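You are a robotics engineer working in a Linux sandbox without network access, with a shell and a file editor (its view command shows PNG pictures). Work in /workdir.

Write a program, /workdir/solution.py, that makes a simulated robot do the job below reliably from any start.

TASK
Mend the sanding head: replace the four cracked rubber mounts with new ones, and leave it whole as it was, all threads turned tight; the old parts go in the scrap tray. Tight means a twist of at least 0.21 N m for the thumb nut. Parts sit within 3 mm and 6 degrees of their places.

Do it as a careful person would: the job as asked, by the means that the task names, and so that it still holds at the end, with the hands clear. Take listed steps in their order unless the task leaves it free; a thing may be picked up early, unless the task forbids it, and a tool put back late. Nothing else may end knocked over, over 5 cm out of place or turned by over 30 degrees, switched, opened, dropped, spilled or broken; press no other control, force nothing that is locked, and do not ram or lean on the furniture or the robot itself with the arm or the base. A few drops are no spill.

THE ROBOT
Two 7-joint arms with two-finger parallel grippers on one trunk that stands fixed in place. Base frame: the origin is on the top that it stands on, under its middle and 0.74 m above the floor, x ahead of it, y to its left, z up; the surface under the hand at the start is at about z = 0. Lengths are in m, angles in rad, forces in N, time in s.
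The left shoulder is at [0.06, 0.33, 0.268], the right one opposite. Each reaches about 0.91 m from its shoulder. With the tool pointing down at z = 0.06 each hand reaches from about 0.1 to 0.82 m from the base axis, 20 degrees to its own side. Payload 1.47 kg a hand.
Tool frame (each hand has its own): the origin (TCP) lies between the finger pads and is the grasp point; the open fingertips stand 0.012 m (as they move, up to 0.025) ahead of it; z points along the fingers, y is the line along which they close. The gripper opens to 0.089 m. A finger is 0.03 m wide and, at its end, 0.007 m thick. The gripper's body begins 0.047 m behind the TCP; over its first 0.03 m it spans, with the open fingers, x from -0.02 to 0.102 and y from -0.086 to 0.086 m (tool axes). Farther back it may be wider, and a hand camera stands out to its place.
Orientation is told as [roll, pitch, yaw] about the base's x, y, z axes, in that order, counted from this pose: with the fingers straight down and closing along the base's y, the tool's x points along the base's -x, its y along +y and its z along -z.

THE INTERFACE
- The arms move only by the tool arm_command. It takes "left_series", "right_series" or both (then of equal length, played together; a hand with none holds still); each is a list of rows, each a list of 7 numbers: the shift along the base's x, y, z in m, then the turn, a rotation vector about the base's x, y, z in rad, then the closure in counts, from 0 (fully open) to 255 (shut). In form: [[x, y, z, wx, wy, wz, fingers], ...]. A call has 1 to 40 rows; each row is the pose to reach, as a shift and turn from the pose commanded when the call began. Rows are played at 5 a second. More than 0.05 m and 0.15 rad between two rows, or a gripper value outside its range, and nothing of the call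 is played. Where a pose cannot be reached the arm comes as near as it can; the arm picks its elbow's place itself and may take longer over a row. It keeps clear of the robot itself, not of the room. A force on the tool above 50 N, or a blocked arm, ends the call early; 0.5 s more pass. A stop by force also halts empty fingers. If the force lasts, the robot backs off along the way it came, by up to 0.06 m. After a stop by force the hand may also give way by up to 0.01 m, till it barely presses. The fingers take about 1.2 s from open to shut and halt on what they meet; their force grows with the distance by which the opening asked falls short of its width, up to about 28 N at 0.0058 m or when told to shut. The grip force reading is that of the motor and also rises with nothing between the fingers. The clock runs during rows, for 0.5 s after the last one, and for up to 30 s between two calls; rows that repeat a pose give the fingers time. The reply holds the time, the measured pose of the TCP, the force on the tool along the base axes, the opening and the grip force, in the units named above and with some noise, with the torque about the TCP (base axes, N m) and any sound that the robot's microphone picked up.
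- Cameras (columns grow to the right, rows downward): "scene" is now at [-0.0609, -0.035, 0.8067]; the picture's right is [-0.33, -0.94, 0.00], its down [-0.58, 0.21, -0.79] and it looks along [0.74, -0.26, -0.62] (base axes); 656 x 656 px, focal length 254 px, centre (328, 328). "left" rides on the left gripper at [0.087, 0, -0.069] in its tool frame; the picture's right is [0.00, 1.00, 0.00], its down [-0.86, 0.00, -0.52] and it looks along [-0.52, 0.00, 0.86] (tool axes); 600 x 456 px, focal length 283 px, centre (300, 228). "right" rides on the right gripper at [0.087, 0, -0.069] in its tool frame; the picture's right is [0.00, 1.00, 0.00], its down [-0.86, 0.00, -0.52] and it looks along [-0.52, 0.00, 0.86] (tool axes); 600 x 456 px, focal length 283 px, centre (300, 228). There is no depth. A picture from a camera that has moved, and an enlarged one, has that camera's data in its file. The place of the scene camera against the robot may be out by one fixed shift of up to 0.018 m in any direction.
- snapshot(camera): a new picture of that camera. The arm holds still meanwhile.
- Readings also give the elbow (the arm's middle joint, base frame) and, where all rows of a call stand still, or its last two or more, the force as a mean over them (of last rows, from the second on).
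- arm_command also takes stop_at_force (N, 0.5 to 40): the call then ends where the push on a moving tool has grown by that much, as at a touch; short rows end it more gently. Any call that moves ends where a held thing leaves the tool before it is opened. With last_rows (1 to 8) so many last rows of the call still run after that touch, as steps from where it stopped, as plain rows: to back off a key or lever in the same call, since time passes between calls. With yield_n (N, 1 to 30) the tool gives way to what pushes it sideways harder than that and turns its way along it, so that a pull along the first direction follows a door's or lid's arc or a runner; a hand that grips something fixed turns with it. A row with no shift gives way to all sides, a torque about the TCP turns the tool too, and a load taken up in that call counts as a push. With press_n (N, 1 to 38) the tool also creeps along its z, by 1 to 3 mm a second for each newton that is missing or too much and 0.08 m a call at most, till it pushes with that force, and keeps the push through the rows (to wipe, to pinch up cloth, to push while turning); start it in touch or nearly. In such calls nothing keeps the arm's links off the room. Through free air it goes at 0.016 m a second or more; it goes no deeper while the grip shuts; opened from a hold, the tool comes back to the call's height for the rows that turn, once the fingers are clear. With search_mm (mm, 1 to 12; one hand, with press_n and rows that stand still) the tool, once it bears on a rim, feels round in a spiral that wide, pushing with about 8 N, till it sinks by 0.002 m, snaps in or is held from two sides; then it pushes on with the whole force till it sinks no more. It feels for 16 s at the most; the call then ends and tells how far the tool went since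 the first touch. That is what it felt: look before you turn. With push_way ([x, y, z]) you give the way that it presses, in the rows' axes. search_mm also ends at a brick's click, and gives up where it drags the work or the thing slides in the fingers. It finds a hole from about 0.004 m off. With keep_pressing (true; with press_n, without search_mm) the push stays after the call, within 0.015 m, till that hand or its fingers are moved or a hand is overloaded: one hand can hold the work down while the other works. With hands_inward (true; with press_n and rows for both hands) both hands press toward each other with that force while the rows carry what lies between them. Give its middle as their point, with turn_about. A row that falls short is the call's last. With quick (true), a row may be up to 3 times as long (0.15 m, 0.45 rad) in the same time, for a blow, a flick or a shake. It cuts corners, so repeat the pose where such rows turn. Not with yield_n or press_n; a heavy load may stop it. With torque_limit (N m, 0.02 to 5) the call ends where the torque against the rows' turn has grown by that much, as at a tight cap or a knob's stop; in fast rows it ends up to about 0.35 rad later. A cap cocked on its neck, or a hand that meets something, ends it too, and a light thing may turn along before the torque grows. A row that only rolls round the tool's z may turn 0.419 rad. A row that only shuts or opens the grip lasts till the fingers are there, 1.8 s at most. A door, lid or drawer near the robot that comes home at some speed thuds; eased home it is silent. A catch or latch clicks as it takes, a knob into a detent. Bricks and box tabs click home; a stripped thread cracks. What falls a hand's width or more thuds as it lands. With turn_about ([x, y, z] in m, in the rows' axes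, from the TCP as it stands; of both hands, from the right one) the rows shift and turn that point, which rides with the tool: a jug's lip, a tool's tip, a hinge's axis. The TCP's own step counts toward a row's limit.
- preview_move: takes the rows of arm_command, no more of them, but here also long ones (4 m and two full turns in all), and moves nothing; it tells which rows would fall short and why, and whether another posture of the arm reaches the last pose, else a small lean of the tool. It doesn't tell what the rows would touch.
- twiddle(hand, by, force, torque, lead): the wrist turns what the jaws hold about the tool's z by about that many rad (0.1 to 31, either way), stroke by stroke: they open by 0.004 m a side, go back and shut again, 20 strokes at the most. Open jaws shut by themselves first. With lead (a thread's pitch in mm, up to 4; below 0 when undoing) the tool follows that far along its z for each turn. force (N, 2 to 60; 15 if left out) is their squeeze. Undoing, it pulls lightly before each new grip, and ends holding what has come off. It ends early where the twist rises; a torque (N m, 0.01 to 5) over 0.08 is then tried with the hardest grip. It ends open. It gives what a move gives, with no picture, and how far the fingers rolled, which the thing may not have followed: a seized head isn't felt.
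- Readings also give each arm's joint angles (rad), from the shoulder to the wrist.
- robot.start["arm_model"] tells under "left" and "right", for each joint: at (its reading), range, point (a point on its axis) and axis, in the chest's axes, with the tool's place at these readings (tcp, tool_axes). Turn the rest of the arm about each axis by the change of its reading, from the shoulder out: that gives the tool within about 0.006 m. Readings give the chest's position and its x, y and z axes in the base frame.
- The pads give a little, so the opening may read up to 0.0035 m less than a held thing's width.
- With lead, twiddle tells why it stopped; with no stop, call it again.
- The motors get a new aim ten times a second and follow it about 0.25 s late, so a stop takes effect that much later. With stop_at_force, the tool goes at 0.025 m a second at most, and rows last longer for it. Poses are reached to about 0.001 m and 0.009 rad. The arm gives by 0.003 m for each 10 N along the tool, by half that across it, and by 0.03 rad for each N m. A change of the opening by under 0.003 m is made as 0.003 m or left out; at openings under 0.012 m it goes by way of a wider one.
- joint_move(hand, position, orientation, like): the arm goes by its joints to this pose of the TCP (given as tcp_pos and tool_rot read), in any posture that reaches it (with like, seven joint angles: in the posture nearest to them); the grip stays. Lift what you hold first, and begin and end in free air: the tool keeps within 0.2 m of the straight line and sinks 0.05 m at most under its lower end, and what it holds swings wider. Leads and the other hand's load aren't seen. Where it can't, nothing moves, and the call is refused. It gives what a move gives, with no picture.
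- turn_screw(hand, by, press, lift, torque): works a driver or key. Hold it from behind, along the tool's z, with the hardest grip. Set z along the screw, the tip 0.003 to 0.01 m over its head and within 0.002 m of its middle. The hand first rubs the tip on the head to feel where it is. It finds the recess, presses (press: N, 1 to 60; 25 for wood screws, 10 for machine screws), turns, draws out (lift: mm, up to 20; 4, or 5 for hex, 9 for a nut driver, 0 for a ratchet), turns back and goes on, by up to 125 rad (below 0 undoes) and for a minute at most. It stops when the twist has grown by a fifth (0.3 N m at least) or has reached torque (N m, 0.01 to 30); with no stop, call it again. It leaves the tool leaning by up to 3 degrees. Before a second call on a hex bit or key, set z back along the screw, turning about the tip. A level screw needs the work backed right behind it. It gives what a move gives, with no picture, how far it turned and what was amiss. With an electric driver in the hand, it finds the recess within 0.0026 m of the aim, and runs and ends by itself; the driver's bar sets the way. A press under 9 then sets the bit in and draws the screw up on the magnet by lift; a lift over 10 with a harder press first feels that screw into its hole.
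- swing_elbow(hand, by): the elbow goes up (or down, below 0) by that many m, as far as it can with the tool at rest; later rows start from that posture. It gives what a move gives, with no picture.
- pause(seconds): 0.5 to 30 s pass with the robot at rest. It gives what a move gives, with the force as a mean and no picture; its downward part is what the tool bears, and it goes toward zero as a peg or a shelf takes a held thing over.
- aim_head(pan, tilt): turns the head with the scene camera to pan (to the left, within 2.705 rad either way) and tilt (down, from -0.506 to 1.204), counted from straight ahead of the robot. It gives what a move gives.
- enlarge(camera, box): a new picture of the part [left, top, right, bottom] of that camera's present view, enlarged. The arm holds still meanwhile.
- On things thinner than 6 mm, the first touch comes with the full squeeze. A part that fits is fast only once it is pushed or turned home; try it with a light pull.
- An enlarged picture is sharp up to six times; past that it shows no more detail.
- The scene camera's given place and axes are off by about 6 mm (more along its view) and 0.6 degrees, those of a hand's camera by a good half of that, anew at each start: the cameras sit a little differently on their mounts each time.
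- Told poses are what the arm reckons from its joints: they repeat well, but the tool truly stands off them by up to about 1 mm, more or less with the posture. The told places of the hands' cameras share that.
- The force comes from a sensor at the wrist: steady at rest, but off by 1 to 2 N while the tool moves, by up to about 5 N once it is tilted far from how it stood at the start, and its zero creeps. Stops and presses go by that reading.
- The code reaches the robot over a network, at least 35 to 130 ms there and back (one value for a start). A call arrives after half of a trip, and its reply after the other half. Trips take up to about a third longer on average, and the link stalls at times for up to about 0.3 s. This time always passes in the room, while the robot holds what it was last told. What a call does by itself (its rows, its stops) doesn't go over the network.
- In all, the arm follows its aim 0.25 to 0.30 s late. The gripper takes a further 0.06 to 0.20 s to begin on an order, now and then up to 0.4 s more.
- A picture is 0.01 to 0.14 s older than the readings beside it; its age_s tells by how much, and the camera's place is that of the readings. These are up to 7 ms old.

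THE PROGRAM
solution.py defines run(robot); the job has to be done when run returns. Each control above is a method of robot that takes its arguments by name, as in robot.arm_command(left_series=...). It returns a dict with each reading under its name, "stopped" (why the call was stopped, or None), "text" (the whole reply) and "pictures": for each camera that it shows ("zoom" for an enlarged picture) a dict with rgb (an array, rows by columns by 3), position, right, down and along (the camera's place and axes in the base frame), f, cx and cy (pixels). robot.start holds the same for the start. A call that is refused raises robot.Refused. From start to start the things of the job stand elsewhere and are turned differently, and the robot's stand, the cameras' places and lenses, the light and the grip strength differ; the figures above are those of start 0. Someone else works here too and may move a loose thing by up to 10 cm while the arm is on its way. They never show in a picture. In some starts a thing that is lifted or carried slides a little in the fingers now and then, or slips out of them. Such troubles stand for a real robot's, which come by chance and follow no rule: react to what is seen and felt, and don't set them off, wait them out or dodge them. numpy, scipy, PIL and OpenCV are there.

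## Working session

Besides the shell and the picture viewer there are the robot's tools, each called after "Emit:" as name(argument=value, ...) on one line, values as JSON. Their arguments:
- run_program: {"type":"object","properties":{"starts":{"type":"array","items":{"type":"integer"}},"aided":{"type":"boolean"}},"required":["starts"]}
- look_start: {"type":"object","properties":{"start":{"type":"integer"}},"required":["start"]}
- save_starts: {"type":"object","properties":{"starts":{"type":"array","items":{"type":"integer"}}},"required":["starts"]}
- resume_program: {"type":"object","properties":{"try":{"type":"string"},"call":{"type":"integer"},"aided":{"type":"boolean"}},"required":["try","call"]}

Start 0 reads:
time: 0.0
left_tcp_pos: [0.4607, -0.0428, 0.2963]
left_tool_rot: [0.0, -0.001, 0.0]
left_ft_force: [0.0, 0.0, 0.0]
left_ft_torque: [0.0, 0.0, 0.0]
left_width: 0.0888
left_grip_force: 0.0
left_joint angles: [0.845, 0.239, -0.112, 1.548, 0.026, 1.356, -2.41]
left_elbow: [0.1439, 0.2439, 0.5401]
right_tcp_pos: [0.3711, -0.5226, 0.3324]
right_tool_rot: [0.0, 0.0, 0.0]
right_ft_force: [0.0, 0.0, 0.0]
right_ft_torque: [0.0, 0.0, 0.0]
right_width: 0.0888
right_grip_force: 0.1
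right_joint angles: [-1.037, -0.419, 0.386, 2.117, 0.155, 1.419, 2.436]
right_elbow: [0.0389, -0.256, 0.5551]
chest position: [0.0001, 0.0001, 0.268]
chest axes: [[1.0, 0.0, 0.0], [0.0, 1.0, 0.0], [0.0, 0.0, 1.0]]
head pan, tilt: [-0.34, 0.663]
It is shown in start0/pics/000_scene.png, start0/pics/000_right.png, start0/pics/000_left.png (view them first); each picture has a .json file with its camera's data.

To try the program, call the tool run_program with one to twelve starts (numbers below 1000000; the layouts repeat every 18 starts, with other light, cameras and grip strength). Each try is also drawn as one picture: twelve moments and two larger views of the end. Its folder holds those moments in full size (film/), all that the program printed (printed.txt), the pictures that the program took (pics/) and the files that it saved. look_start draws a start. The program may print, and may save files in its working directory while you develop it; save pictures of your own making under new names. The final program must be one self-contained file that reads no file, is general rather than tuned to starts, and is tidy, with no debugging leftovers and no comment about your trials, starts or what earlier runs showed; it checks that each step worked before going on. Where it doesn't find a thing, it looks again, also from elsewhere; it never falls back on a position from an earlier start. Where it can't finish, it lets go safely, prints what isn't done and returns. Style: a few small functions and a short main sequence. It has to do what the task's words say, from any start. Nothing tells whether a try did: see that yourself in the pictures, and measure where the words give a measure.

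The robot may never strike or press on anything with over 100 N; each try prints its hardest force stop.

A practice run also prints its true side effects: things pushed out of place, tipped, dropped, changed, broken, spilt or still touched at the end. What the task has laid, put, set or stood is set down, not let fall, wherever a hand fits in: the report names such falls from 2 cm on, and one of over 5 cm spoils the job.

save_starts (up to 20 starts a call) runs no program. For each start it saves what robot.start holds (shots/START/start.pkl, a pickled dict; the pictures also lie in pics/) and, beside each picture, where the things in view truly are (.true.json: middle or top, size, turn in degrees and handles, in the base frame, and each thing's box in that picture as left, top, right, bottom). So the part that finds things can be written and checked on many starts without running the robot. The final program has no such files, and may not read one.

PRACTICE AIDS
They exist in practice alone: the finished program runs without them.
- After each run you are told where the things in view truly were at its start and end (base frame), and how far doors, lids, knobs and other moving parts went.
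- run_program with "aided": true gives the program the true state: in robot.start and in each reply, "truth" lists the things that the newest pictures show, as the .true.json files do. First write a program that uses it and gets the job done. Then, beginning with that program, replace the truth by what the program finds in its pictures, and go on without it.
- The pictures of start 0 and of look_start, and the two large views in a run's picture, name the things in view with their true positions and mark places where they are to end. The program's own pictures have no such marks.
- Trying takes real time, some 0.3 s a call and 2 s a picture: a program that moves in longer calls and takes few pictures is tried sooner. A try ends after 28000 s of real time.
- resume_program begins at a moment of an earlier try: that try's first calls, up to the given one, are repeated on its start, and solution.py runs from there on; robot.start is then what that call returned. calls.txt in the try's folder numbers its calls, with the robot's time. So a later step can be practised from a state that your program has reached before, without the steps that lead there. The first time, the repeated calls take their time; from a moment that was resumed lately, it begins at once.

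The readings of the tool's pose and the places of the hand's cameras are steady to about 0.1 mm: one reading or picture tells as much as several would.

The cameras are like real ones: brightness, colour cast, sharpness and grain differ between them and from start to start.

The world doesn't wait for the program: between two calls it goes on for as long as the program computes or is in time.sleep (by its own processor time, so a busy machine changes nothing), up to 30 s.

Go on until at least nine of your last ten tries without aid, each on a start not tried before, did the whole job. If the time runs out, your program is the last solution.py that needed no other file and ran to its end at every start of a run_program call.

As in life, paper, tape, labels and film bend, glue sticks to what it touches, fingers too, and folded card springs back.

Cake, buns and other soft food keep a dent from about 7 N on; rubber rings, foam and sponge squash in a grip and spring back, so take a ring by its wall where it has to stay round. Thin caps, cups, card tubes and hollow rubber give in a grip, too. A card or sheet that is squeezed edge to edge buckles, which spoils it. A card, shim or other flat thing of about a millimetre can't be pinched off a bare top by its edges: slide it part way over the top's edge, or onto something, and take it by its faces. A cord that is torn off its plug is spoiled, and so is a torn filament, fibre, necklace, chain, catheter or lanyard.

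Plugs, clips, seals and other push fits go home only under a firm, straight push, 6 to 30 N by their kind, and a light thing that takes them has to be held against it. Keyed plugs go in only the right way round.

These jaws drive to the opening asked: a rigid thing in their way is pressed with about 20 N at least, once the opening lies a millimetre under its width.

```bash
cd /workdir; ls -laR . | head -50; cat start0/pics/*.json; nproc; free -g; python3 -c "import cv2, scipy, numpy; print(cv2.__version__, scipy.__version__, numpy.__version__)"
```

```text
.:
total 16
drwxr-xr-x  4 agent agent 4096 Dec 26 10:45 .
drwxr-xr-x 22 root  root  4096 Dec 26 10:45 ..
drwxr-xr-x  2 agent agent 4096 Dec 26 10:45 pics
drwxr-xr-x  3 agent agent 4096 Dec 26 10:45 start0

./pics:
total 8
drwxr-xr-x 2 agent agent 4096 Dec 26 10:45 .
drwxr-xr-x 4 agent agent 4096 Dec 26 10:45 ..

./start0:
total 12
drwxr-xr-x 3 agent agent 4096 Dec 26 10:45 .
drwxr-xr-x 4 agent agent 4096 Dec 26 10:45 ..
drwxr-xr-x 2 agent agent 4096 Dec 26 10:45 pics

./start0/pics:
total 1392
drwxr-xr-x 2 agent agent   4096 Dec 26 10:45 .
drwxr-xr-x 3 agent agent   4096 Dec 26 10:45 ..
-rw-r--r-- 1 agent agent    195 Jan  1  1970 000_left.json
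-rw-r--r-- 1 agent agent 434284 Jan  1  1970 000_left.png
-rw-r--r-- 1 agent agent    196 Jan  1  1970 000_right.json
-rw-r--r-- 1 agent agent 413352 Jan  1  1970 000_right.png
-rw-r--r-- 1 agent agent    200 Jan  1  1970 000_scene.json
-rw-r--r-- 1 agent agent 549963 Jan  1  1970 000_scene.png
{"position": [0.3736, -0.0418, 0.3654], "right": [0.0005, 1.0, -0.0016], "down": [0.8554, 0.0004, 0.518], "along": [0.518, -0.0016, -0.8554], "f": 282.9, "cx": 300.0, "cy": 228.0, "age_s": 0.046}{"position": [0.283, -0.5224, 0.4021], "right": [0.0013, 1.0, -0.0024], "down": [0.8559, 0.0002, 0.5173], "along": [0.5173, -0.0027, -0.8559], "f": 282.9, "cx": 300.0, "cy": 228.0, "age_s": 0.033}{"position": [-0.0609, -0.035, 0.8067], "right": [-0.3334, -0.9428, 0.0], "down": [-0.5799, 0.2051, -0.7885], "along": [0.7434, -0.2629, -0.6151], "f": 253.6, "cx": 328.0, "cy": 328.0, "age_s": 0.051}2
               total        used        free      shared  buff/cache   available
Mem:               3           0           3           0           0           3
Swap:              0           0           0
4.12.0 1.16.1 2.3.5
```

View /workdir/start0/pics/000_scene.png

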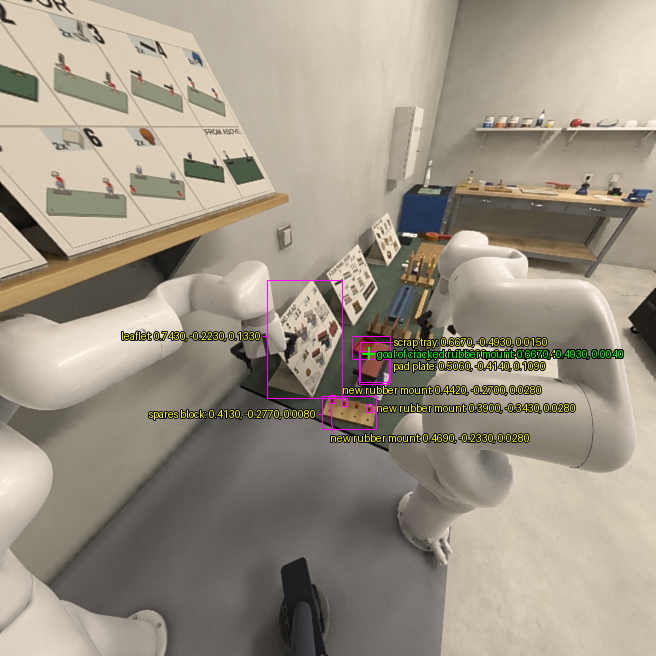

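View /workdir/start0/pics/000_right.png

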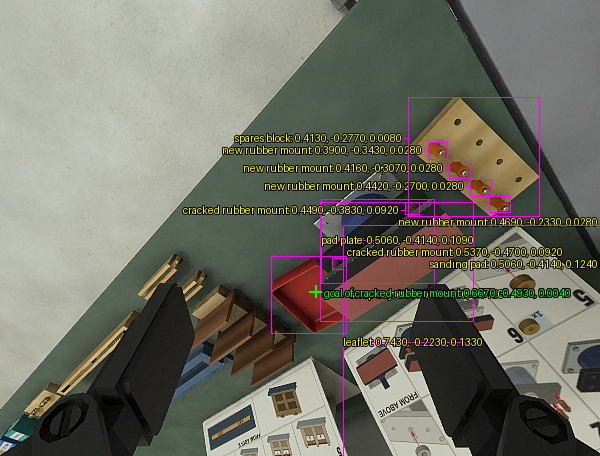

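View /workdir/start0/pics/000_left.png

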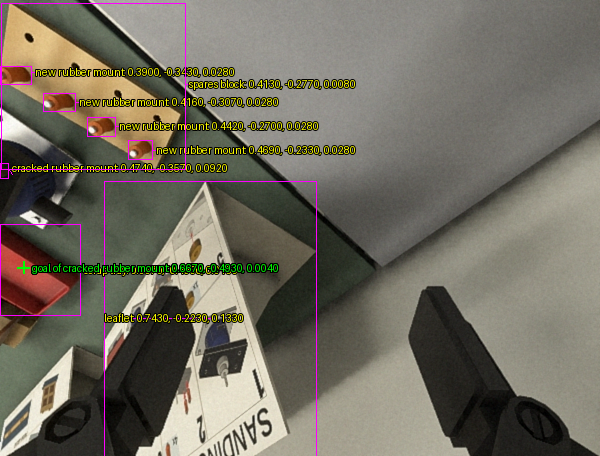

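Emit:
save_starts(starts=[0,1,2,3,4,5,6,7,8,9,10,11,12,13,14,15,16,17])

```text
shots/0: start.pkl, pics/000_scene.true.json, pics/000_right.true.json, pics/000_left.true.json
shots/1: start.pkl, pics/000_scene.true.json, pics/000_right.true.json, pics/000_left.true.json
shots/2: start.pkl, pics/000_scene.true.json, pics/000_right.true.json, pics/000_left.true.json
shots/3: start.pkl, pics/000_scene.true.json, pics/000_right.true.json, pics/000_left.true.json
shots/4: start.pkl, pics/000_scene.true.json, pics/000_right.true.json, pics/000_left.true.json
shots/5: start.pkl, pics/000_scene.true.json, pics/000_right.true.json, pics/000_left.true.json
shots/6: start.pkl, pics/000_scene.true.json, pics/000_right.true.json, pics/000_left.true.json
shots/7: start.pkl, pics/000_scene.true.json, pics/000_right.true.json, pics/000_left.true.json
shots/8: start.pkl, pics/000_scene.true.json, pics/000_right.true.json, pics/000_left.true.json
shots/9: start.pkl, pics/000_scene.true.json, pics/000_right.true.json, pics/000_left.true.json
shots/10: start.pkl, pics/000_scene.true.json, pics/000_right.true.json, pics/000_left.true.json
shots/11: start.pkl, pics/000_scene.true.json, pics/000_right.true.json, pics/000_left.true.json
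shots/12: start.pkl, pics/000_scene.true.json, pics/000_right.true.json, pics/000_left.true.json
shots/13: start.pkl, pics/000_scene.true.json, pics/000_right.true.json, pics/000_left.true.json
shots/14: start.pkl, pics/000_scene.true.json, pics/000_right.true.json, pics/000_left.true.json
shots/15: start.pkl, pics/000_scene.true.json, pics/000_right.true.json, pics/000_left.true.json
shots/16: start.pkl, pics/000_scene.true.json, pics/000_right.true.json, pics/000_left.true.json
shots/17: start.pkl, pics/000_scene.true.json, pics/000_right.true.json, pics/000_left.true.json
```

```bash
cd /workdir; ls -R shots/0; cat shots/0/pics/000_right.true.json; echo; cat shots/0/pics/000_scene.true.json; python3 -c "
import pickle
d=pickle.load(open('shots/0/start.pkl','rb'))
for k,v in d.items():
    if k=='pictures':
        for c,p in v.items(): print(c,{a:(b if a!='rgb' else b.shape) for a,b in p.items()})
    else: print(k,':',v)
"
```

```text
shots/0:
pics
start.pkl

shots/0/pics:
000_left.json
000_left.png
000_left.true.json
000_right.json
000_right.png
000_right.true.json
000_scene.json
000_scene.png
000_scene.true.json
{"time_s": 0.0, "things": [{"name": "new rubber mount", "centre": [0.39, -0.343, 0.028], "size": [0.016, 0.016, 0.036], "yaw": -35.0, "tilt": 0, "foot_top_z": [0.01, 0.046], "box": [428, 142, 447, 159]}, {"name": "new rubber mount", "centre": [0.416, -0.307, 0.028], "size": [0.016, 0.016, 0.036], "yaw": -35.0, "tilt": 0, "foot_top_z": [0.01, 0.046], "box": [449, 161, 470, 178]}, {"name": "new rubber mount", "centre": [0.442, -0.27, 0.028], "size": [0.016, 0.016, 0.036], "yaw": -35.0, "tilt": 0, "foot_top_z": [0.01, 0.046], "box": [470, 179, 491, 196]}, {"name": "new rubber mount", "centre": [0.469, -0.233, 0.028], "size": [0.016, 0.016, 0.036], "yaw": -35.0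, "tilt": 0, "foot_top_z": [0.01, 0.046], "box": [489, 196, 510, 212]}, {"name": "pad plate", "centre": [0.506, -0.414, 0.109], "size": [0.17, 0.058, 0.01], "yaw": -45.0, "tilt": 0, "foot_top_z": [0.104, 0.114], "box": [321, 199, 434, 283]}, {"name": "sanding pad", "centre": [0.506, -0.414, 0.124], "size": [0.174, 0.058, 0.034], "yaw": -45.0, "tilt": 0, "foot_top_z": [0.107, 0.141], "box": [320, 202, 473, 321]}, {"name": "cracked rubber mount", "centre": [0.449, -0.383, 0.092], "size": [0.016, 0.016, 0.036], "yaw": -45.0, "tilt": 0, "foot_top_z": [0.074, 0.11], "box": [405, 202, 419, 214]}, {"name": "cracked rubber mount", "centre": [0.474, -0.357, 0.092], "size": [0.016, 0.016, 0.036], "yaw": -45.0, "tilt": 0, "foot_top_z": [0.074, 0.11]}, {"name": "cracked rubber mount", "centre": [0.537, -0.47, 0.092], "size": [0.016, 0.016, 0.036], "yaw": -45.0, "tilt": 0, "foot_top_z": [0.074, 0.11], "box": [332, 258, 343, 269]}, {"name": "scrap tray", "top": [0.667, -0.493, 0.004], "size": [0.104, 0.134], "yaw": 127.0}, {"name": "spares block", "centre": [0.413, -0.277, 0.008], "size": [0.08, 0.176, 0.016], "yaw": -35.0, "tilt": 0, "foot_top_z": [0.0, 0.016], "box": [408, 97, 539, 216]}, {"name": "leaflet", "centre": [0.743, -0.223, 0.133], "size": [0.42, 0.193, 0.265], "yaw": -38.0, "tilt": 0, "foot_top_z": [0.0, 0.265], "box": [343, 225, 600, 456]}, {"name": "scrap tray", "centre": [0.667, -0.493, 0.015], "size": [0.11, 0.14, 0.03], "yaw": 127.0, "tilt": 0, "foot_top_z": [0.0, 0.03], "box": [271, 256, 346, 333]}]}
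{"time_s": 0.0, "things": [{"name": "new rubber mount", "centre": [0.39, -0.343, 0.028], "size": [0.016, 0.016, 0.036], "yaw": -35.0, "tilt": 0, "foot_top_z": [0.01, 0.046], "box": [367, 404, 372, 412]}, {"name": "new rubber mount", "centre": [0.416, -0.307, 0.028], "size": [0.016, 0.016, 0.036], "yaw": -35.0, "tilt": 0, "foot_top_z": [0.01, 0.046]}, {"name": "new rubber mount", "centre": [0.442, -0.27, 0.028], "size": [0.016, 0.016, 0.036], "yaw": -35.0, "tilt": 0, "foot_top_z": [0.01, 0.046], "box": [342, 398, 347, 406]}, {"name": "new rubber mount", "centre": [0.469, -0.233, 0.028], "size": [0.016, 0.016, 0.036], "yaw": -35.0, "tilt": 0, "foot_top_z": [0.01, 0.046], "box": [330, 395, 335, 403]}, {"name": "pad plate", "centre": [0.506, -0.414, 0.109], "size": [0.17, 0.058, 0.01], "yaw": -45.0, "tilt": 0, "foot_top_z": [0.104, 0.114], "box": [359, 351, 389, 384]}, {"name": "sanding pad", "centre": [0.506, -0.414, 0.124], "size": [0.174, 0.058, 0.034], "yaw": -45.0, "tilt": 0, "foot_top_z": [0.107, 0.141], "box": [360, 342, 390, 382]}, {"name": "cracked rubber mount", "centre": [0.449, -0.383, 0.092], "size": [0.016, 0.016, 0.036], "yaw": -45.0, "tilt": 0, "foot_top_z": [0.074, 0.11]}, {"name": "cracked rubber mount", "centre": [0.474, -0.357, 0.092], "size": [0.016, 0.016, 0.036], "yaw": -45.0, "tilt": 0, "foot_top_z": [0.074, 0.11]}, {"name": "cracked rubber mount", "centre": [0.537, -0.47, 0.092], "size": [0.016, 0.016, 0.036], "yaw": -45.0, "tilt": 0, "foot_top_z": [0.074, 0.11]}, {"name": "scrap tray", "top": [0.667, -0.493, 0.004], "size": [0.104, 0.134], "yaw": 127.0}, {"name": "spares block", "centre": [0.413, -0.277, 0.008], "size": [0.08, 0.176, 0.016], "yaw": -35.0, "tilt": 0, "foot_top_z": [0.0, 0.016], "box": [322, 396, 376, 429]}, {"name": "leaflet", "centre":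 [0.743, -0.223, 0.133], "size": [0.42, 0.193, 0.265], "yaw": -38.0, "tilt": 0, "foot_top_z": [0.0, 0.265], "box": [267, 280, 342, 398]}, {"name": "scrap tray", "centre": [0.667, -0.493, 0.015], "size": [0.11, 0.14, 0.03], "yaw": 127.0, "tilt": 0, "foot_top_z": [0.0, 0.03], "box": [352, 336, 390, 359]}]}stopped : None
text : time: 0.0
left_tcp_pos: [0.4607, -0.0428, 0.2963]
left_tool_rot: [0.0, -0.001, 0.0]
left_ft_force: [0.0, 0.0, 0.0]
left_ft_torque: [0.0, 0.0, 0.0]
left_width: 0.0888
left_grip_force: 0.0
left_joint angles: [0.845, 0.239, -0.112, 1.548, 0.026, 1.356, -2.41]
left_elbow: [0.1439, 0.2439, 0.5401]
right_tcp_pos: [0.3711, -0.5226, 0.3324]
right_tool_rot: [0.0, 0.0, 0.0]
right_ft_force: [0.0, 0.0, 0.0]
right_ft_torque: [0.0, 0.0, 0.0]
right_width: 0.0888
right_grip_force: 0.1
right_joint angles: [-1.037, -0.419, 0.386, 2.117, 0.155, 1.419, 2.436]
right_elbow: [0.0389, -0.256, 0.5551]
chest position: [0.0001, 0.0001, 0.268]
chest axes: [[1.0, 0.0, 0.0], [0.0, 1.0, 0.0], [0.0, 0.0, 1.0]]
head pan, tilt: [-0.34, 0.663]
time : 0.0
left_tcp_pos : [0.4607, -0.0428, 0.2963]
left_tool_rot : [0.0, -0.001, 0.0]
left_ft_force : [0.0, 0.0, 0.0]
left_ft_torque : [0.0, 0.0, 0.0]
left_width : 0.0888
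left_grip_force : 0.0
left_joint angles : [0.845, 0.239, -0.112, 1.548, 0.026, 1.356, -2.41]
left_elbow : [0.1439, 0.2439, 0.5401]
right_tcp_pos : [0.3711, -0.5226, 0.3324]
right_tool_rot : [0.0, 0.0, 0.0]
right_ft_force : [0.0, 0.0, 0.0]
right_ft_torque : [0.0, 0.0, 0.0]
right_width : 0.0888
right_grip_force : 0.1
right_joint angles : [-1.037, -0.419, 0.386, 2.117, 0.155, 1.419, 2.436]
right_elbow : [0.0389, -0.256, 0.5551]
chest position : [0.0001, 0.0001, 0.268]
chest axes : [[1.0, 0.0, 0.0], [0.0, 1.0, 0.0], [0.0, 0.0, 1.0]]
head pan, tilt : [-0.34, 0.663]
scene {'position': array([-0.0609, -0.035 ,  0.8067]), 'right': array([-0.3334, -0.9428,  0.    ]), 'down': array([-0.5799,  0.2051, -0.7885]), 'along': array([ 0.7434, -0.2629, -0.6151]), 'f': 253.6, 'cx': 328.0, 'cy': 328.0, 'age_s': 0.051, 'rgb': (656, 656, 3)}
right {'position': array([ 0.283 , -0.5224,  0.4021]), 'right': array([ 0.0013,  1.    , -0.0024]), 'down': array([8.559e-01, 2.000e-04, 5.173e-01]), 'along': array([ 0.5173, -0.0027, -0.8559]), 'f': 282.9, 'cx': 300.0, 'cy': 228.0, 'age_s': 0.033, 'rgb': (456, 600, 3)}
left {'position': array([ 0.3736, -0.0418,  0.3654]), 'right': array([ 5.0e-04,  1.0e+00, -1.6e-03]), 'down': array([8.554e-01, 4.000e-04, 5.180e-01]), 'along': array([ 0.518 , -0.0016, -0.8554]), 'f': 282.9, 'cx': 300.0, 'cy': 228.0, 'age_s': 0.046, 'rgb': (456, 600, 3)}
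arm_model : {'left': {'at': [0.84526, 0.23859, -0.111, 1.54828, 0.02566, 1.35595, -2.40943], 'range': [[-3.05433, 3.05433], [-2.02458, 2.05949], [-3.05433, 3.05433], [-0.05236, 3.15905], [-3.05433, 3.05433], [-1.65806, 3.10669], [-3.05433, 3.05433]], 'point': [[0.06, 0.33, 0.0], [0.06, 0.33, 0.0], [0.106, 0.2782, 0.2847], [0.1439, 0.2441, 0.2724], [0.4038, 0.0079, 0.2752], [0.4038, 0.0079, 0.2752], [0.4604, -0.0428, 0.1782]], 'axis': [[0.0, 0.0, -1.0], [0.7481, 0.6635, 0.0], [-0.1569, 0.1769, -0.9717], [0.6722, 0.7399, 0.0262], [-0.7269, 0.6529, 0.213], [0.6683, 0.7439, 0.0011], [-0.0009, -0.0006, 1.0]], 'slides': [False, False, False, False, False, False, False], 'tcp': [0.4606, -0.0427, 0.0284], 'tool_axes': [[-1.0, -0.0001, -0.0009], [-0.0001, 1.0, 0.0006], [0.0009, 0.0006, -1.0]]}, 'right': {'at': [-1.03655, -0.4194, 0.38537, 2.11656, 0.15568, 1.41825, 2.43665], 'range': [[-3.05433, 3.05433], [-2.02458, 2.05949], [-3.05433, 3.05433], [-0.05236, 3.15905], [-3.05433, 3.05433], [-1.65806, 3.10669], [-3.05433, 3.05433]], 'point': [[0.06, -0.33, 0.0], [0.06, -0.33, 0.0], [-0.0007, -0.2273, 0.2676], [0.0389, -0.2555, 0.2875], [0.3132, -0.4734, 0.3112], [0.3132, -0.4734, 0.3112], [0.3711, -0.5227, 0.2142]], 'axis': [[0.0, 0.0, 1.0], [0.8607, 0.5092, 0.0], [-0.2073, 0.3504, 0.9134], [0.6227, 0.7673, -0.1531], [0.7525, -0.6409, -0.1517], [0.6484, 0.7613, 0.0002], [0.0003, 0.0, -1.0]], 'slides': [False, False, False, False, False, False, False], 'tcp': [0.3712, -0.5227, 0.0644], 'tool_axes': [[-1.0, 0.0006, -0.0003], [0.0006, 1.0, 0.0], [0.0003, 0.0, -1.0]]}}
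```

```bash
cd /workdir; python3 -c "
import pickle, json
for s in range(18):
    d=pickle.load(open(f'shots/{s}/start.pkl','rb'))
    print('--',s,d['left_tcp_pos'],d['left_tool_rot'],d['right_tcp_pos'],d['right_tool_rot'],d['head pan, tilt'],d['chest position'])
    seen=set()
    for c in ['scene','right','left']:
        for t in json.load(open(f'shots/{s}/pics/000_{c}.true.json'))['things']:
            k=(t['name'],tuple(t.get('centre',t.get('top'))))
            if k in seen or 'top' in t: continue
            seen.add(k)
            if 'mount' in t['name']: continue
            print('    ',t['name'],k[1],t['size'],t['yaw'])
"
python3 -c "
import cv2, numpy as np
for c in ['scene','right','left']:
    ims=[cv2.imread(f'/workdir/shots/{s}/pics/000_{c}.png') for s in range(18)]
    ims=[cv2.resize(i,None,fx=.6,fy=.6,interpolation=cv2.INTER_AREA) for i in ims]
    cv2.imwrite(f'/tmp/m_{c}.png',np.vstack([np.hstack(ims[i*5:i*5+5]+[ims[0]*0]*(5-len(ims[i*5:i*5+5]))) for i in range(4)]))
"
```

```text
-- 0 [0.4607, -0.0428, 0.2963] [0.0, -0.001, 0.0] [0.3711, -0.5226, 0.3324] [0.0, 0.0, 0.0] [-0.34, 0.663] [0.0001, 0.0001, 0.268]
     pad plate (0.506, -0.414, 0.109) [0.17, 0.058, 0.01] -45.0
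     sanding pad (0.506, -0.414, 0.124) [0.174, 0.058, 0.034] -45.0
     spares block (0.413, -0.277, 0.008) [0.08, 0.176, 0.016] -35.0
     leaflet (0.743, -0.223, 0.133) [0.42, 0.193, 0.265] -38.0
     scrap tray (0.667, -0.493, 0.015) [0.11, 0.14, 0.03] 127.0
-- 1 [0.1524, 0.6086, 0.3662] [0.0, 0.0, 0.0] [0.319, 0.0282, 0.3719] [0.0, 0.0, 0.0] [0.593, 0.714] [0.0002, 0.0002, 0.2679]
     pad plate (0.484, 0.435, 0.109) [0.17, 0.058, 0.01] 45.0
     sanding pad (0.484, 0.435, 0.124) [0.174, 0.058, 0.034] 45.0
     leaflet (0.371, 0.578, 0.133) [0.42, 0.193, 0.265] 46.0
     leaflet (-0.006, 0.459, 0.811) [0.42, 0.193, 0.265] 45.0
-- 2 [0.2798, 0.369, 0.4261] [-0.002, 0.0, 0.0] [0.3183, 0.0328, 0.4199] [0.0, 0.0, 0.0] [0.585, 0.717] [0.0001, -0.0, 0.2679]
     pad plate (0.484, 0.435, 0.109) [0.17, 0.058, 0.01] 45.0
     sanding pad (0.484, 0.435, 0.124) [0.174, 0.058, 0.034] 45.0
     leaflet (-0.006, 0.459, 0.811) [0.42, 0.193, 0.265] 45.0
-- 3 [0.266, 0.3787, 0.4048] [0.0, 0.002, -0.002] [0.3192, 0.0245, 0.4154] [0.002, 0.002, 0.0] [0.48, 0.826] [0.0, 0.0001, 0.268]
     pad plate (0.484, 0.435, 0.109) [0.17, 0.058, 0.01] 45.0
     sanding pad (0.484, 0.435, 0.124) [0.174, 0.058, 0.034] 45.0
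     leaflet (0.301, 0.653, 0.133) [0.42, 0.193, 0.265] 38.0
     spares block (0.405, 0.273, 0.008) [0.08, 0.176, 0.016] 34.0
     leaflet (-0.006, 0.459, 0.811) [0.42, 0.193, 0.265] 45.0
-- 4 [0.5365, -0.0091, 0.2961] [0.0, 0.0, 0.0] [0.4182, -0.4323, 0.3573] [0.0, 0.0, 0.0] [-0.646, 0.843] [0.0001, 0.0001, 0.268]
     pad plate (0.506, -0.414, 0.109) [0.17, 0.058, 0.01] -45.0
     sanding pad (0.506, -0.414, 0.124) [0.174, 0.058, 0.034] -45.0
     leaflet (0.757, -0.207, 0.133) [0.42, 0.193, 0.265] -49.0
     spares block (0.309, -0.359, 0.008) [0.08, 0.176, 0.016] -47.0
     scrap tray (0.61, -0.56, 0.015) [0.11, 0.14, 0.03] -40.0
-- 5 [0.3916, -0.0093, 0.3635] [0.0, 0.0, 0.0] [0.3675, -0.438, 0.3808] [0.0, 0.0, -0.004] [-0.483, 0.843] [-0.0, -0.0, 0.2681]
     pad plate (0.506, -0.414, 0.109) [0.17, 0.058, 0.01] -45.0
     sanding pad (0.506, -0.414, 0.124) [0.174, 0.058, 0.034] -45.0
     spares block (0.379, -0.329, 0.008) [0.08, 0.176, 0.016] -40.0
     leaflet (0.529, 0.077, 0.811) [0.42, 0.193, 0.265] -45.0
-- 6 [0.2705, 0.3753, 0.3962] [0.0, 0.0, 0.0] [0.4607, 0.0461, 0.3405] [0.0, -0.002, -0.002] [0.435, 0.829] [-0.0, 0.0002, 0.268]
     pad plate (0.484, 0.435, 0.109) [0.17, 0.058, 0.01] 45.0
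     sanding pad (0.484, 0.435, 0.124) [0.174, 0.058, 0.034] 45.0
     spares block (0.433, 0.278, 0.008) [0.08, 0.176, 0.016] 46.0
     leaflet (0.327, 0.689, 0.133) [0.42, 0.193, 0.265] 59.0
-- 7 [0.1519, 0.6088, 0.3663] [0.002, 0.002, 0.002] [0.3154, 0.0564, 0.4061] [0.0, 0.0, 0.0] [0.665, 0.684] [-0.0002, 0.0001, 0.2679]
     pad plate (0.484, 0.435, 0.109) [0.17, 0.058, 0.01] 45.0
     sanding pad (0.484, 0.435, 0.124) [0.174, 0.058, 0.034] 45.0
     leaflet (0.273, 0.698, 0.133) [0.42, 0.193, 0.265] 40.0
     leaflet (-0.006, 0.459, 0.811) [0.42, 0.193, 0.265] 45.0
-- 8 [0.4606, -0.0455, 0.2964] [-0.002, 0.0, 0.0] [0.3852, -0.4736, 0.3345] [0.002, 0.0, 0.0] [-0.944, 0.805] [-0.0001, -0.0001, 0.2681]
     pad plate (0.541, -0.449, 0.109) [0.17, 0.058, 0.01] -45.0
     sanding pad (0.541, -0.449, 0.124) [0.174, 0.058, 0.034] -45.0
     spares block (0.401, -0.371, 0.008) [0.08, 0.176, 0.016] -36.0
     scrap tray (0.46, -0.563, 0.015) [0.11, 0.14, 0.03] -124.0
     leaflet (0.699, -0.292, 0.133) [0.42, 0.193, 0.265] -48.0
-- 9 [0.3421, 0.4766, 0.365] [0.0, 0.0, 0.002] [0.3153, 0.0576, 0.3891] [0.0, -0.002, 0.0] [0.768, 1.009] [0.0, -0.0002, 0.2679]
     pad plate (0.484, 0.435, 0.109) [0.17, 0.058, 0.01] 45.0
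     sanding pad (0.484, 0.435, 0.124) [0.174, 0.058, 0.034] 45.0
     leaflet (0.333, 0.609, 0.133) [0.42, 0.193, 0.265] 42.0
     spares block (0.431, 0.274, 0.008) [0.08, 0.176, 0.016] 46.0
     scrap tray (0.589, 0.58, 0.015) [0.11, 0.14, 0.03] 54.0
-- 10 [0.1524, 0.6087, 0.3661] [0.0, 0.0, 0.002] [0.3152, 0.0583, 0.3871] [-0.002, 0.0, 0.0] [0.546, 0.824] [0.0001, 0.0001, 0.2678]
     pad plate (0.484, 0.435, 0.109) [0.17, 0.058, 0.01] 45.0
     sanding pad (0.484, 0.435, 0.124) [0.174, 0.058, 0.034] 45.0
     leaflet (0.314, 0.652, 0.133) [0.42, 0.193, 0.265] 45.0
     leaflet (-0.006, 0.459, 0.811) [0.42, 0.193, 0.265] 45.0
-- 11 [0.3872, -0.0591, 0.2964] [0.0, 0.0, 0.0] [0.3895, -0.5282, 0.4169] [0.0, 0.0, 0.0] [-0.609, 0.846] [-0.0, 0.0001, 0.268]
     pad plate (0.506, -0.414, 0.109) [0.17, 0.058, 0.01] -45.0
     sanding pad (0.506, -0.414, 0.124) [0.174, 0.058, 0.034] -45.0
     spares block (0.386, -0.269, 0.008) [0.08, 0.176, 0.016] -45.0
     leaflet (0.693, -0.246, 0.133) [0.42, 0.193, 0.265] -46.0
-- 12 [0.1525, 0.6089, 0.3307] [0.0, 0.0, 0.0] [0.4625, 0.0129, 0.3269] [0.0, 0.0, 0.002] [0.532, 0.73] [-0.0, -0.0, 0.2681]
     pad plate (0.484, 0.435, 0.109) [0.17, 0.058, 0.01] 45.0
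     sanding pad (0.484, 0.435, 0.124) [0.174, 0.058, 0.034] 45.0
     leaflet (0.295, 0.709, 0.133) [0.42, 0.193, 0.265] 42.0
     spares block (0.421, 0.25, 0.008) [0.08, 0.176, 0.016] 36.0
-- 13 [0.3904, -0.0292, 0.2966] [0.0, 0.0, 0.0] [0.3281, -0.4385, 0.3677] [0.0, 0.0, 0.0] [-0.412, 0.895] [0.0002, -0.0001, 0.2682]
     pad plate (0.47, -0.378, 0.109) [0.17, 0.058, 0.01] -45.0
     sanding pad (0.47, -0.378, 0.124) [0.174, 0.058, 0.034] -45.0
     spares block (0.37, -0.262, 0.008) [0.08, 0.176, 0.016] -50.0
     leaflet (0.683, -0.211, 0.133) [0.42, 0.193, 0.265] -56.0
     scrap tray (0.569, -0.496, 0.015) [0.11, 0.14, 0.03] 114.0
-- 14 [0.1528, 0.6084, 0.3654] [0.0, 0.0, 0.0] [0.3175, 0.0408, 0.3695] [0.0, 0.0, 0.002] [0.415, 0.833] [0.0001, -0.0, 0.268]
     pad plate (0.484, 0.435, 0.109) [0.17, 0.058, 0.01] 45.0
     sanding pad (0.484, 0.435, 0.124) [0.174, 0.058, 0.034] 45.0
     leaflet (0.336, 0.638, 0.133) [0.42, 0.193, 0.265] 48.0
     spares block (0.447, 0.254, 0.008) [0.08, 0.176, 0.016] 36.0
     leaflet (-0.006, 0.459, 0.811) [0.42, 0.193, 0.265] 45.0
-- 15 [0.3822, 0.4702, 0.3486] [0.0, 0.0, 0.0] [0.3146, 0.0598, 0.413] [0.002, 0.0, 0.0] [0.442, 0.843] [-0.0001, -0.0, 0.268]
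     pad plate (0.484, 0.435, 0.109) [0.17, 0.058, 0.01] 45.0
     sanding pad (0.484, 0.435, 0.124) [0.174, 0.058, 0.034] 45.0
     leaflet (0.369, 0.593, 0.133) [0.42, 0.193, 0.265] 41.0
     spares block (0.471, 0.266, 0.008) [0.08, 0.176, 0.016] 67.0
     scrap tray (0.667, 0.485, 0.015) [0.11, 0.14, 0.03] -42.0
-- 16 [0.3868, -0.0631, 0.297] [-0.002, -0.002, 0.0] [0.3413, -0.4253, 0.4188] [0.002, 0.0, 0.0] [-0.641, 0.85] [-0.0002, -0.0, 0.2679]
     pad plate (0.506, -0.414, 0.109) [0.17, 0.058, 0.01] -45.0
     sanding pad (0.506, -0.414, 0.124) [0.174, 0.058, 0.034] -45.0
     spares block (0.412, -0.282, 0.008) [0.08, 0.176, 0.016] -65.0
     leaflet (0.693, -0.237, 0.133) [0.42, 0.193, 0.265] -39.0
-- 17 [0.5332, -0.0226, 0.296] [0.0, 0.0, 0.0] [0.3452, -0.4073, 0.3451] [0.0, 0.0, 0.0] [-0.597, 0.813] [0.0001, -0.0001, 0.268]
     pad plate (0.506, -0.414, 0.109) [0.17, 0.058, 0.01] -45.0
     sanding pad (0.506, -0.414, 0.124) [0.174, 0.058, 0.034] -45.0
     spares block (0.357, -0.34, 0.008) [0.08, 0.176, 0.016] -29.0
     leaflet (0.733, -0.256, 0.133) [0.42, 0.193, 0.265] -34.0
     scrap tray (0.571, -0.571, 0.015) [0.11, 0.14, 0.03] 29.0
```

View /tmp/m_scene.png

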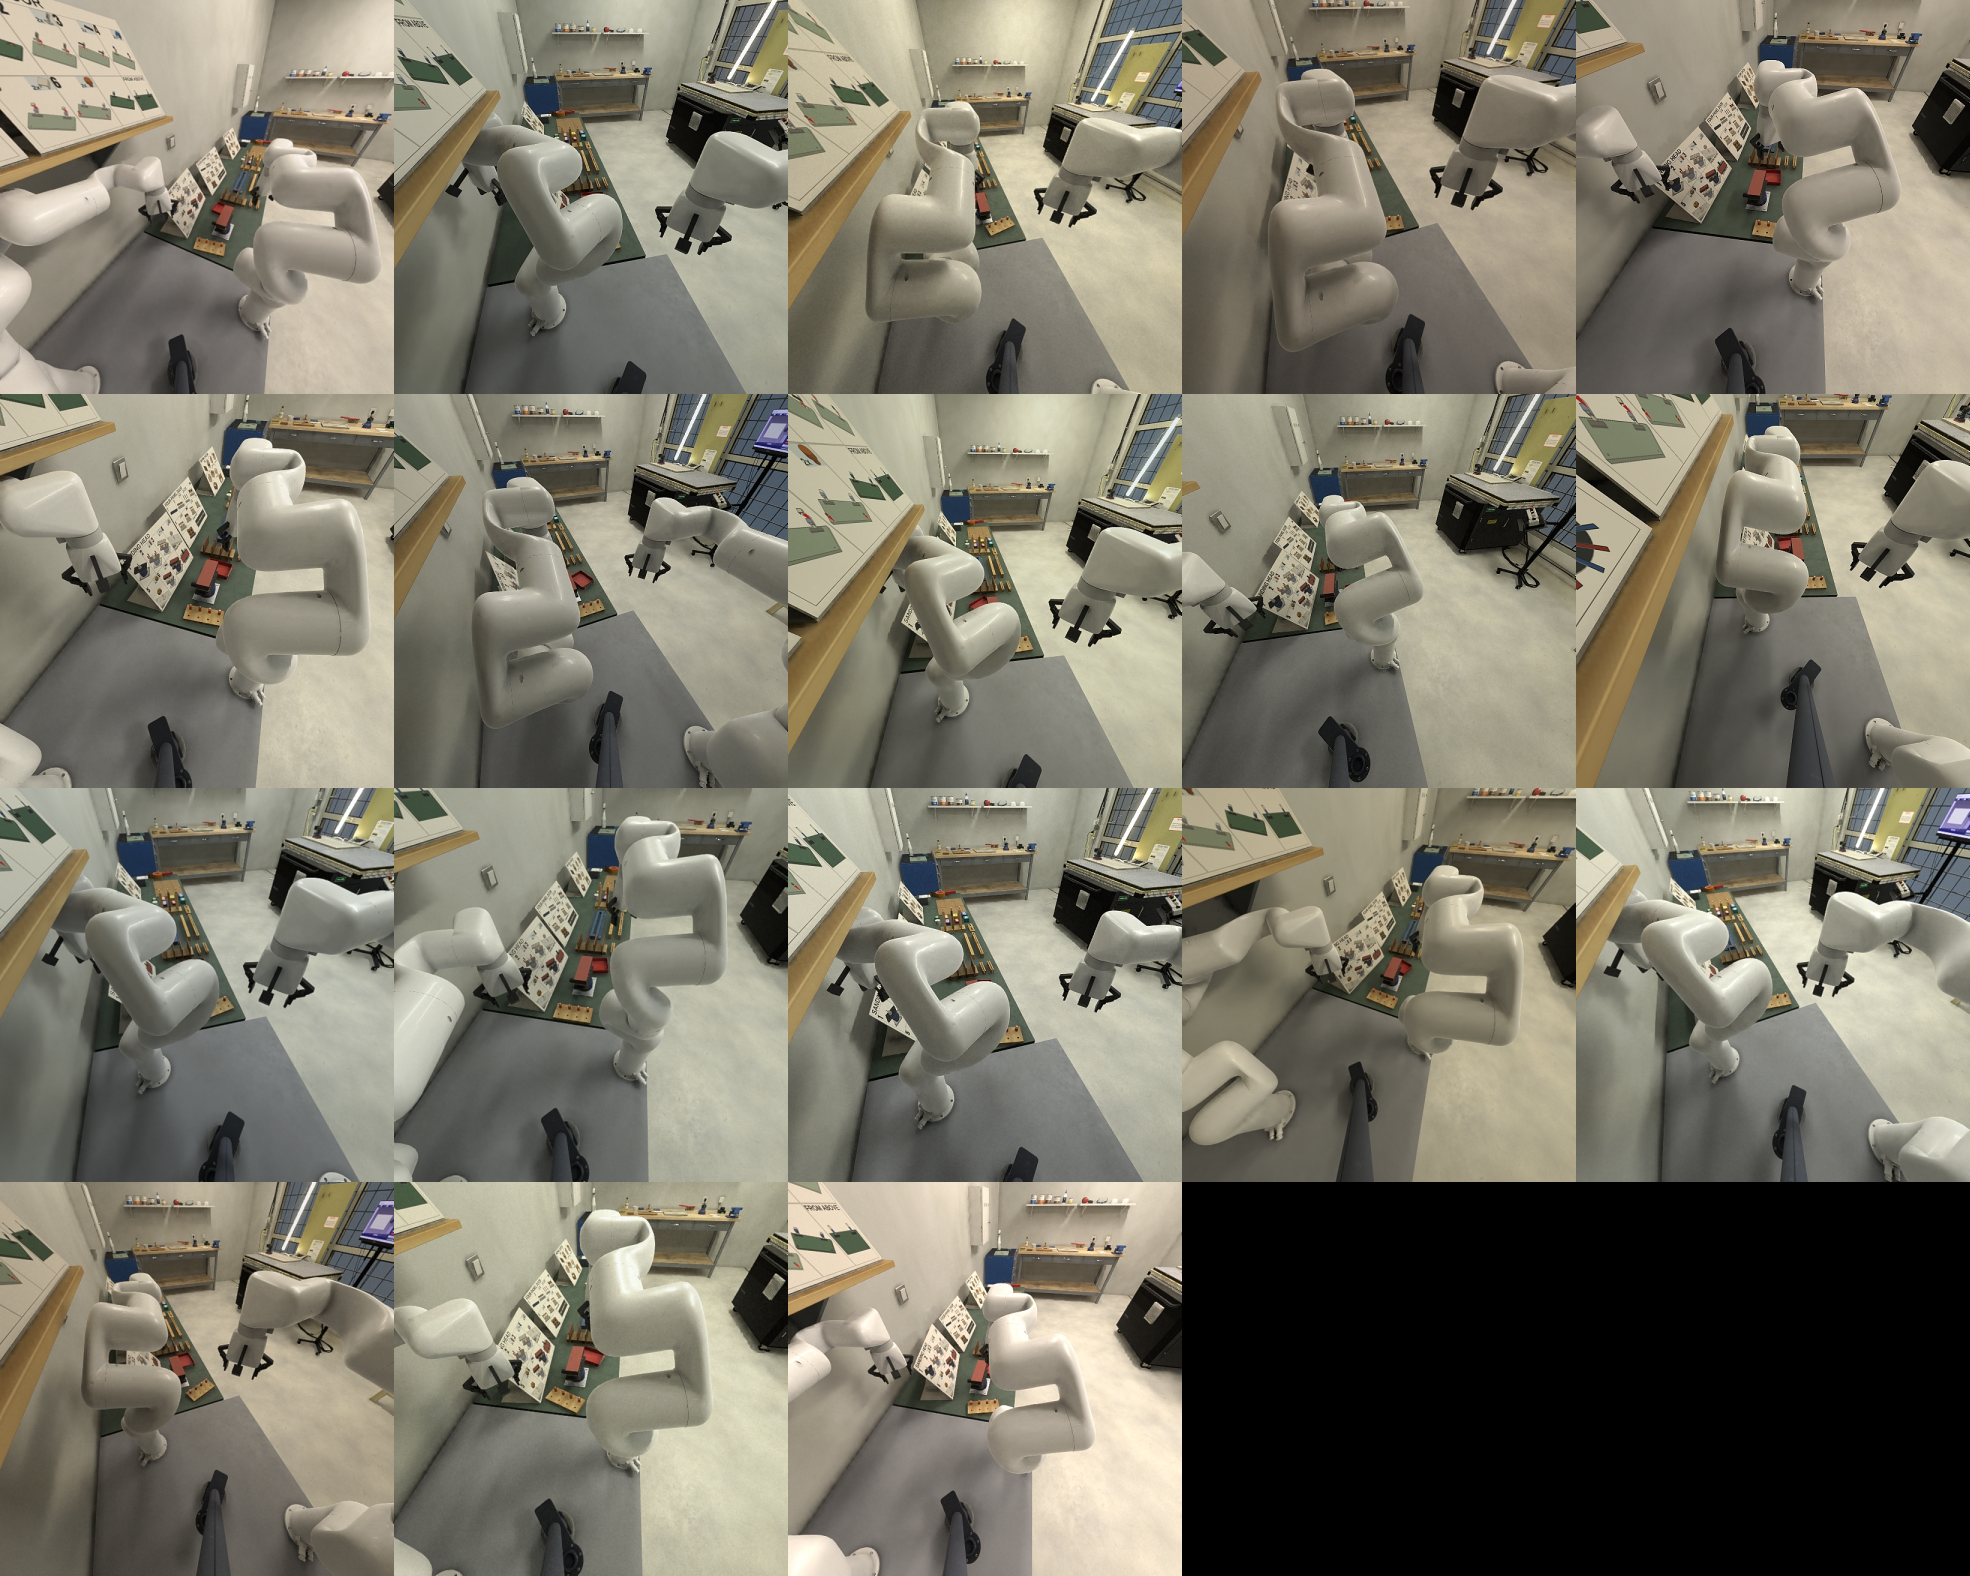

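View /tmp/m_right.png

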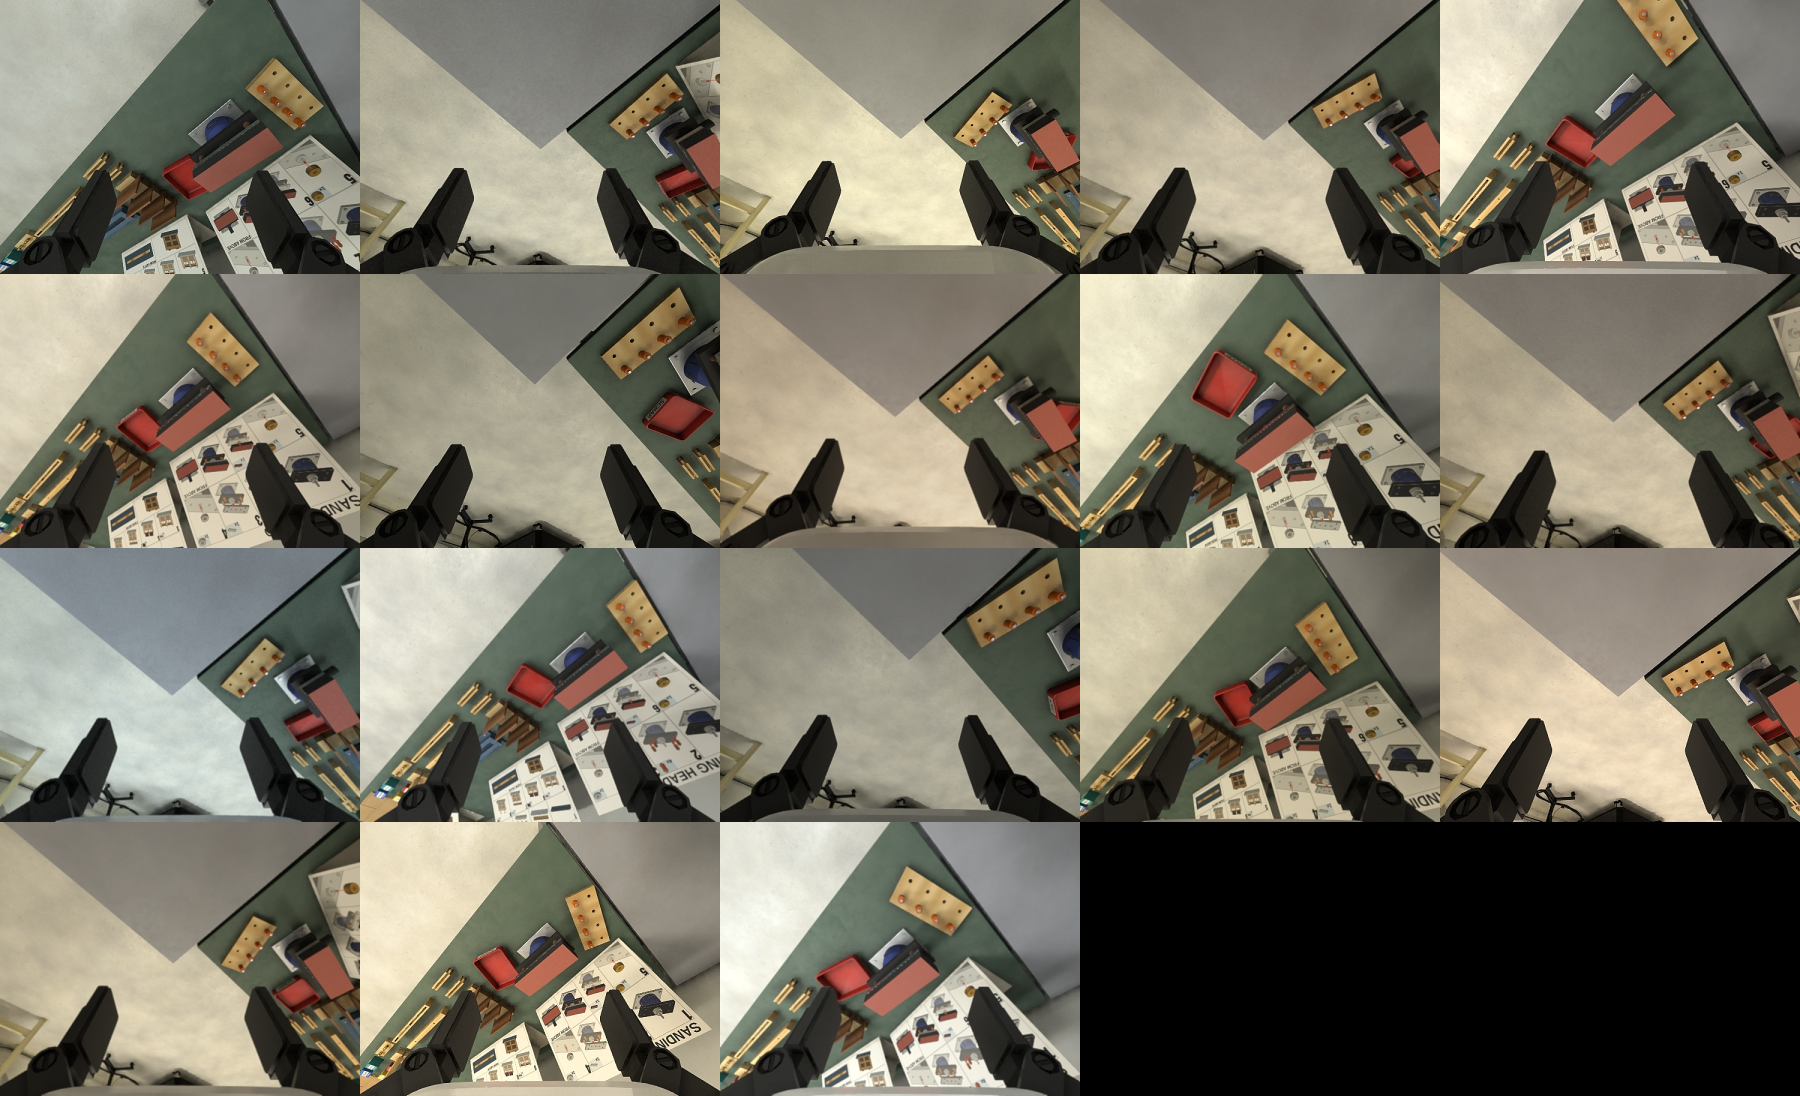

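```bash
cd /workdir; cat > solution.py <<'EOF'
import numpy as np
from PIL import Image
def run(robot):
    print(robot.start.get('truth'))
    r=robot.enlarge(camera='scene',box=[255,275,385,405])
    print(r['text'])
    r=robot.enlarge(camera='scene',box=[320,330,420,430])
    r=robot.enlarge(camera='right',box=[300,170,480,330])
    r=robot.enlarge(camera='right',box=[340,220,600,456])
    # look at the leaflet with the right hand
    r=robot.joint_move(hand='right',position=[0.45,-0.50,0.33],orientation=[0,0,0.9])
    print(r['text'])
    r=robot.snapshot(camera='right')
    print(r['text'])
    print({k:v for k,v in r['pictures']['right'].items() if k!='rgb'})
    r=robot.enlarge(camera='right',box=[150,100,450,400])
    print({k:(v if k!='rgb' else v.shape) for k,v in r['pictures']['zoom'].items()})
    r=robot.arm_command(right_series=[[0,0,0.01,0,0,0,0]])
    print(r['text'],r.keys(),r['pictures'].keys())
EOF
```

```text
(no output)
```

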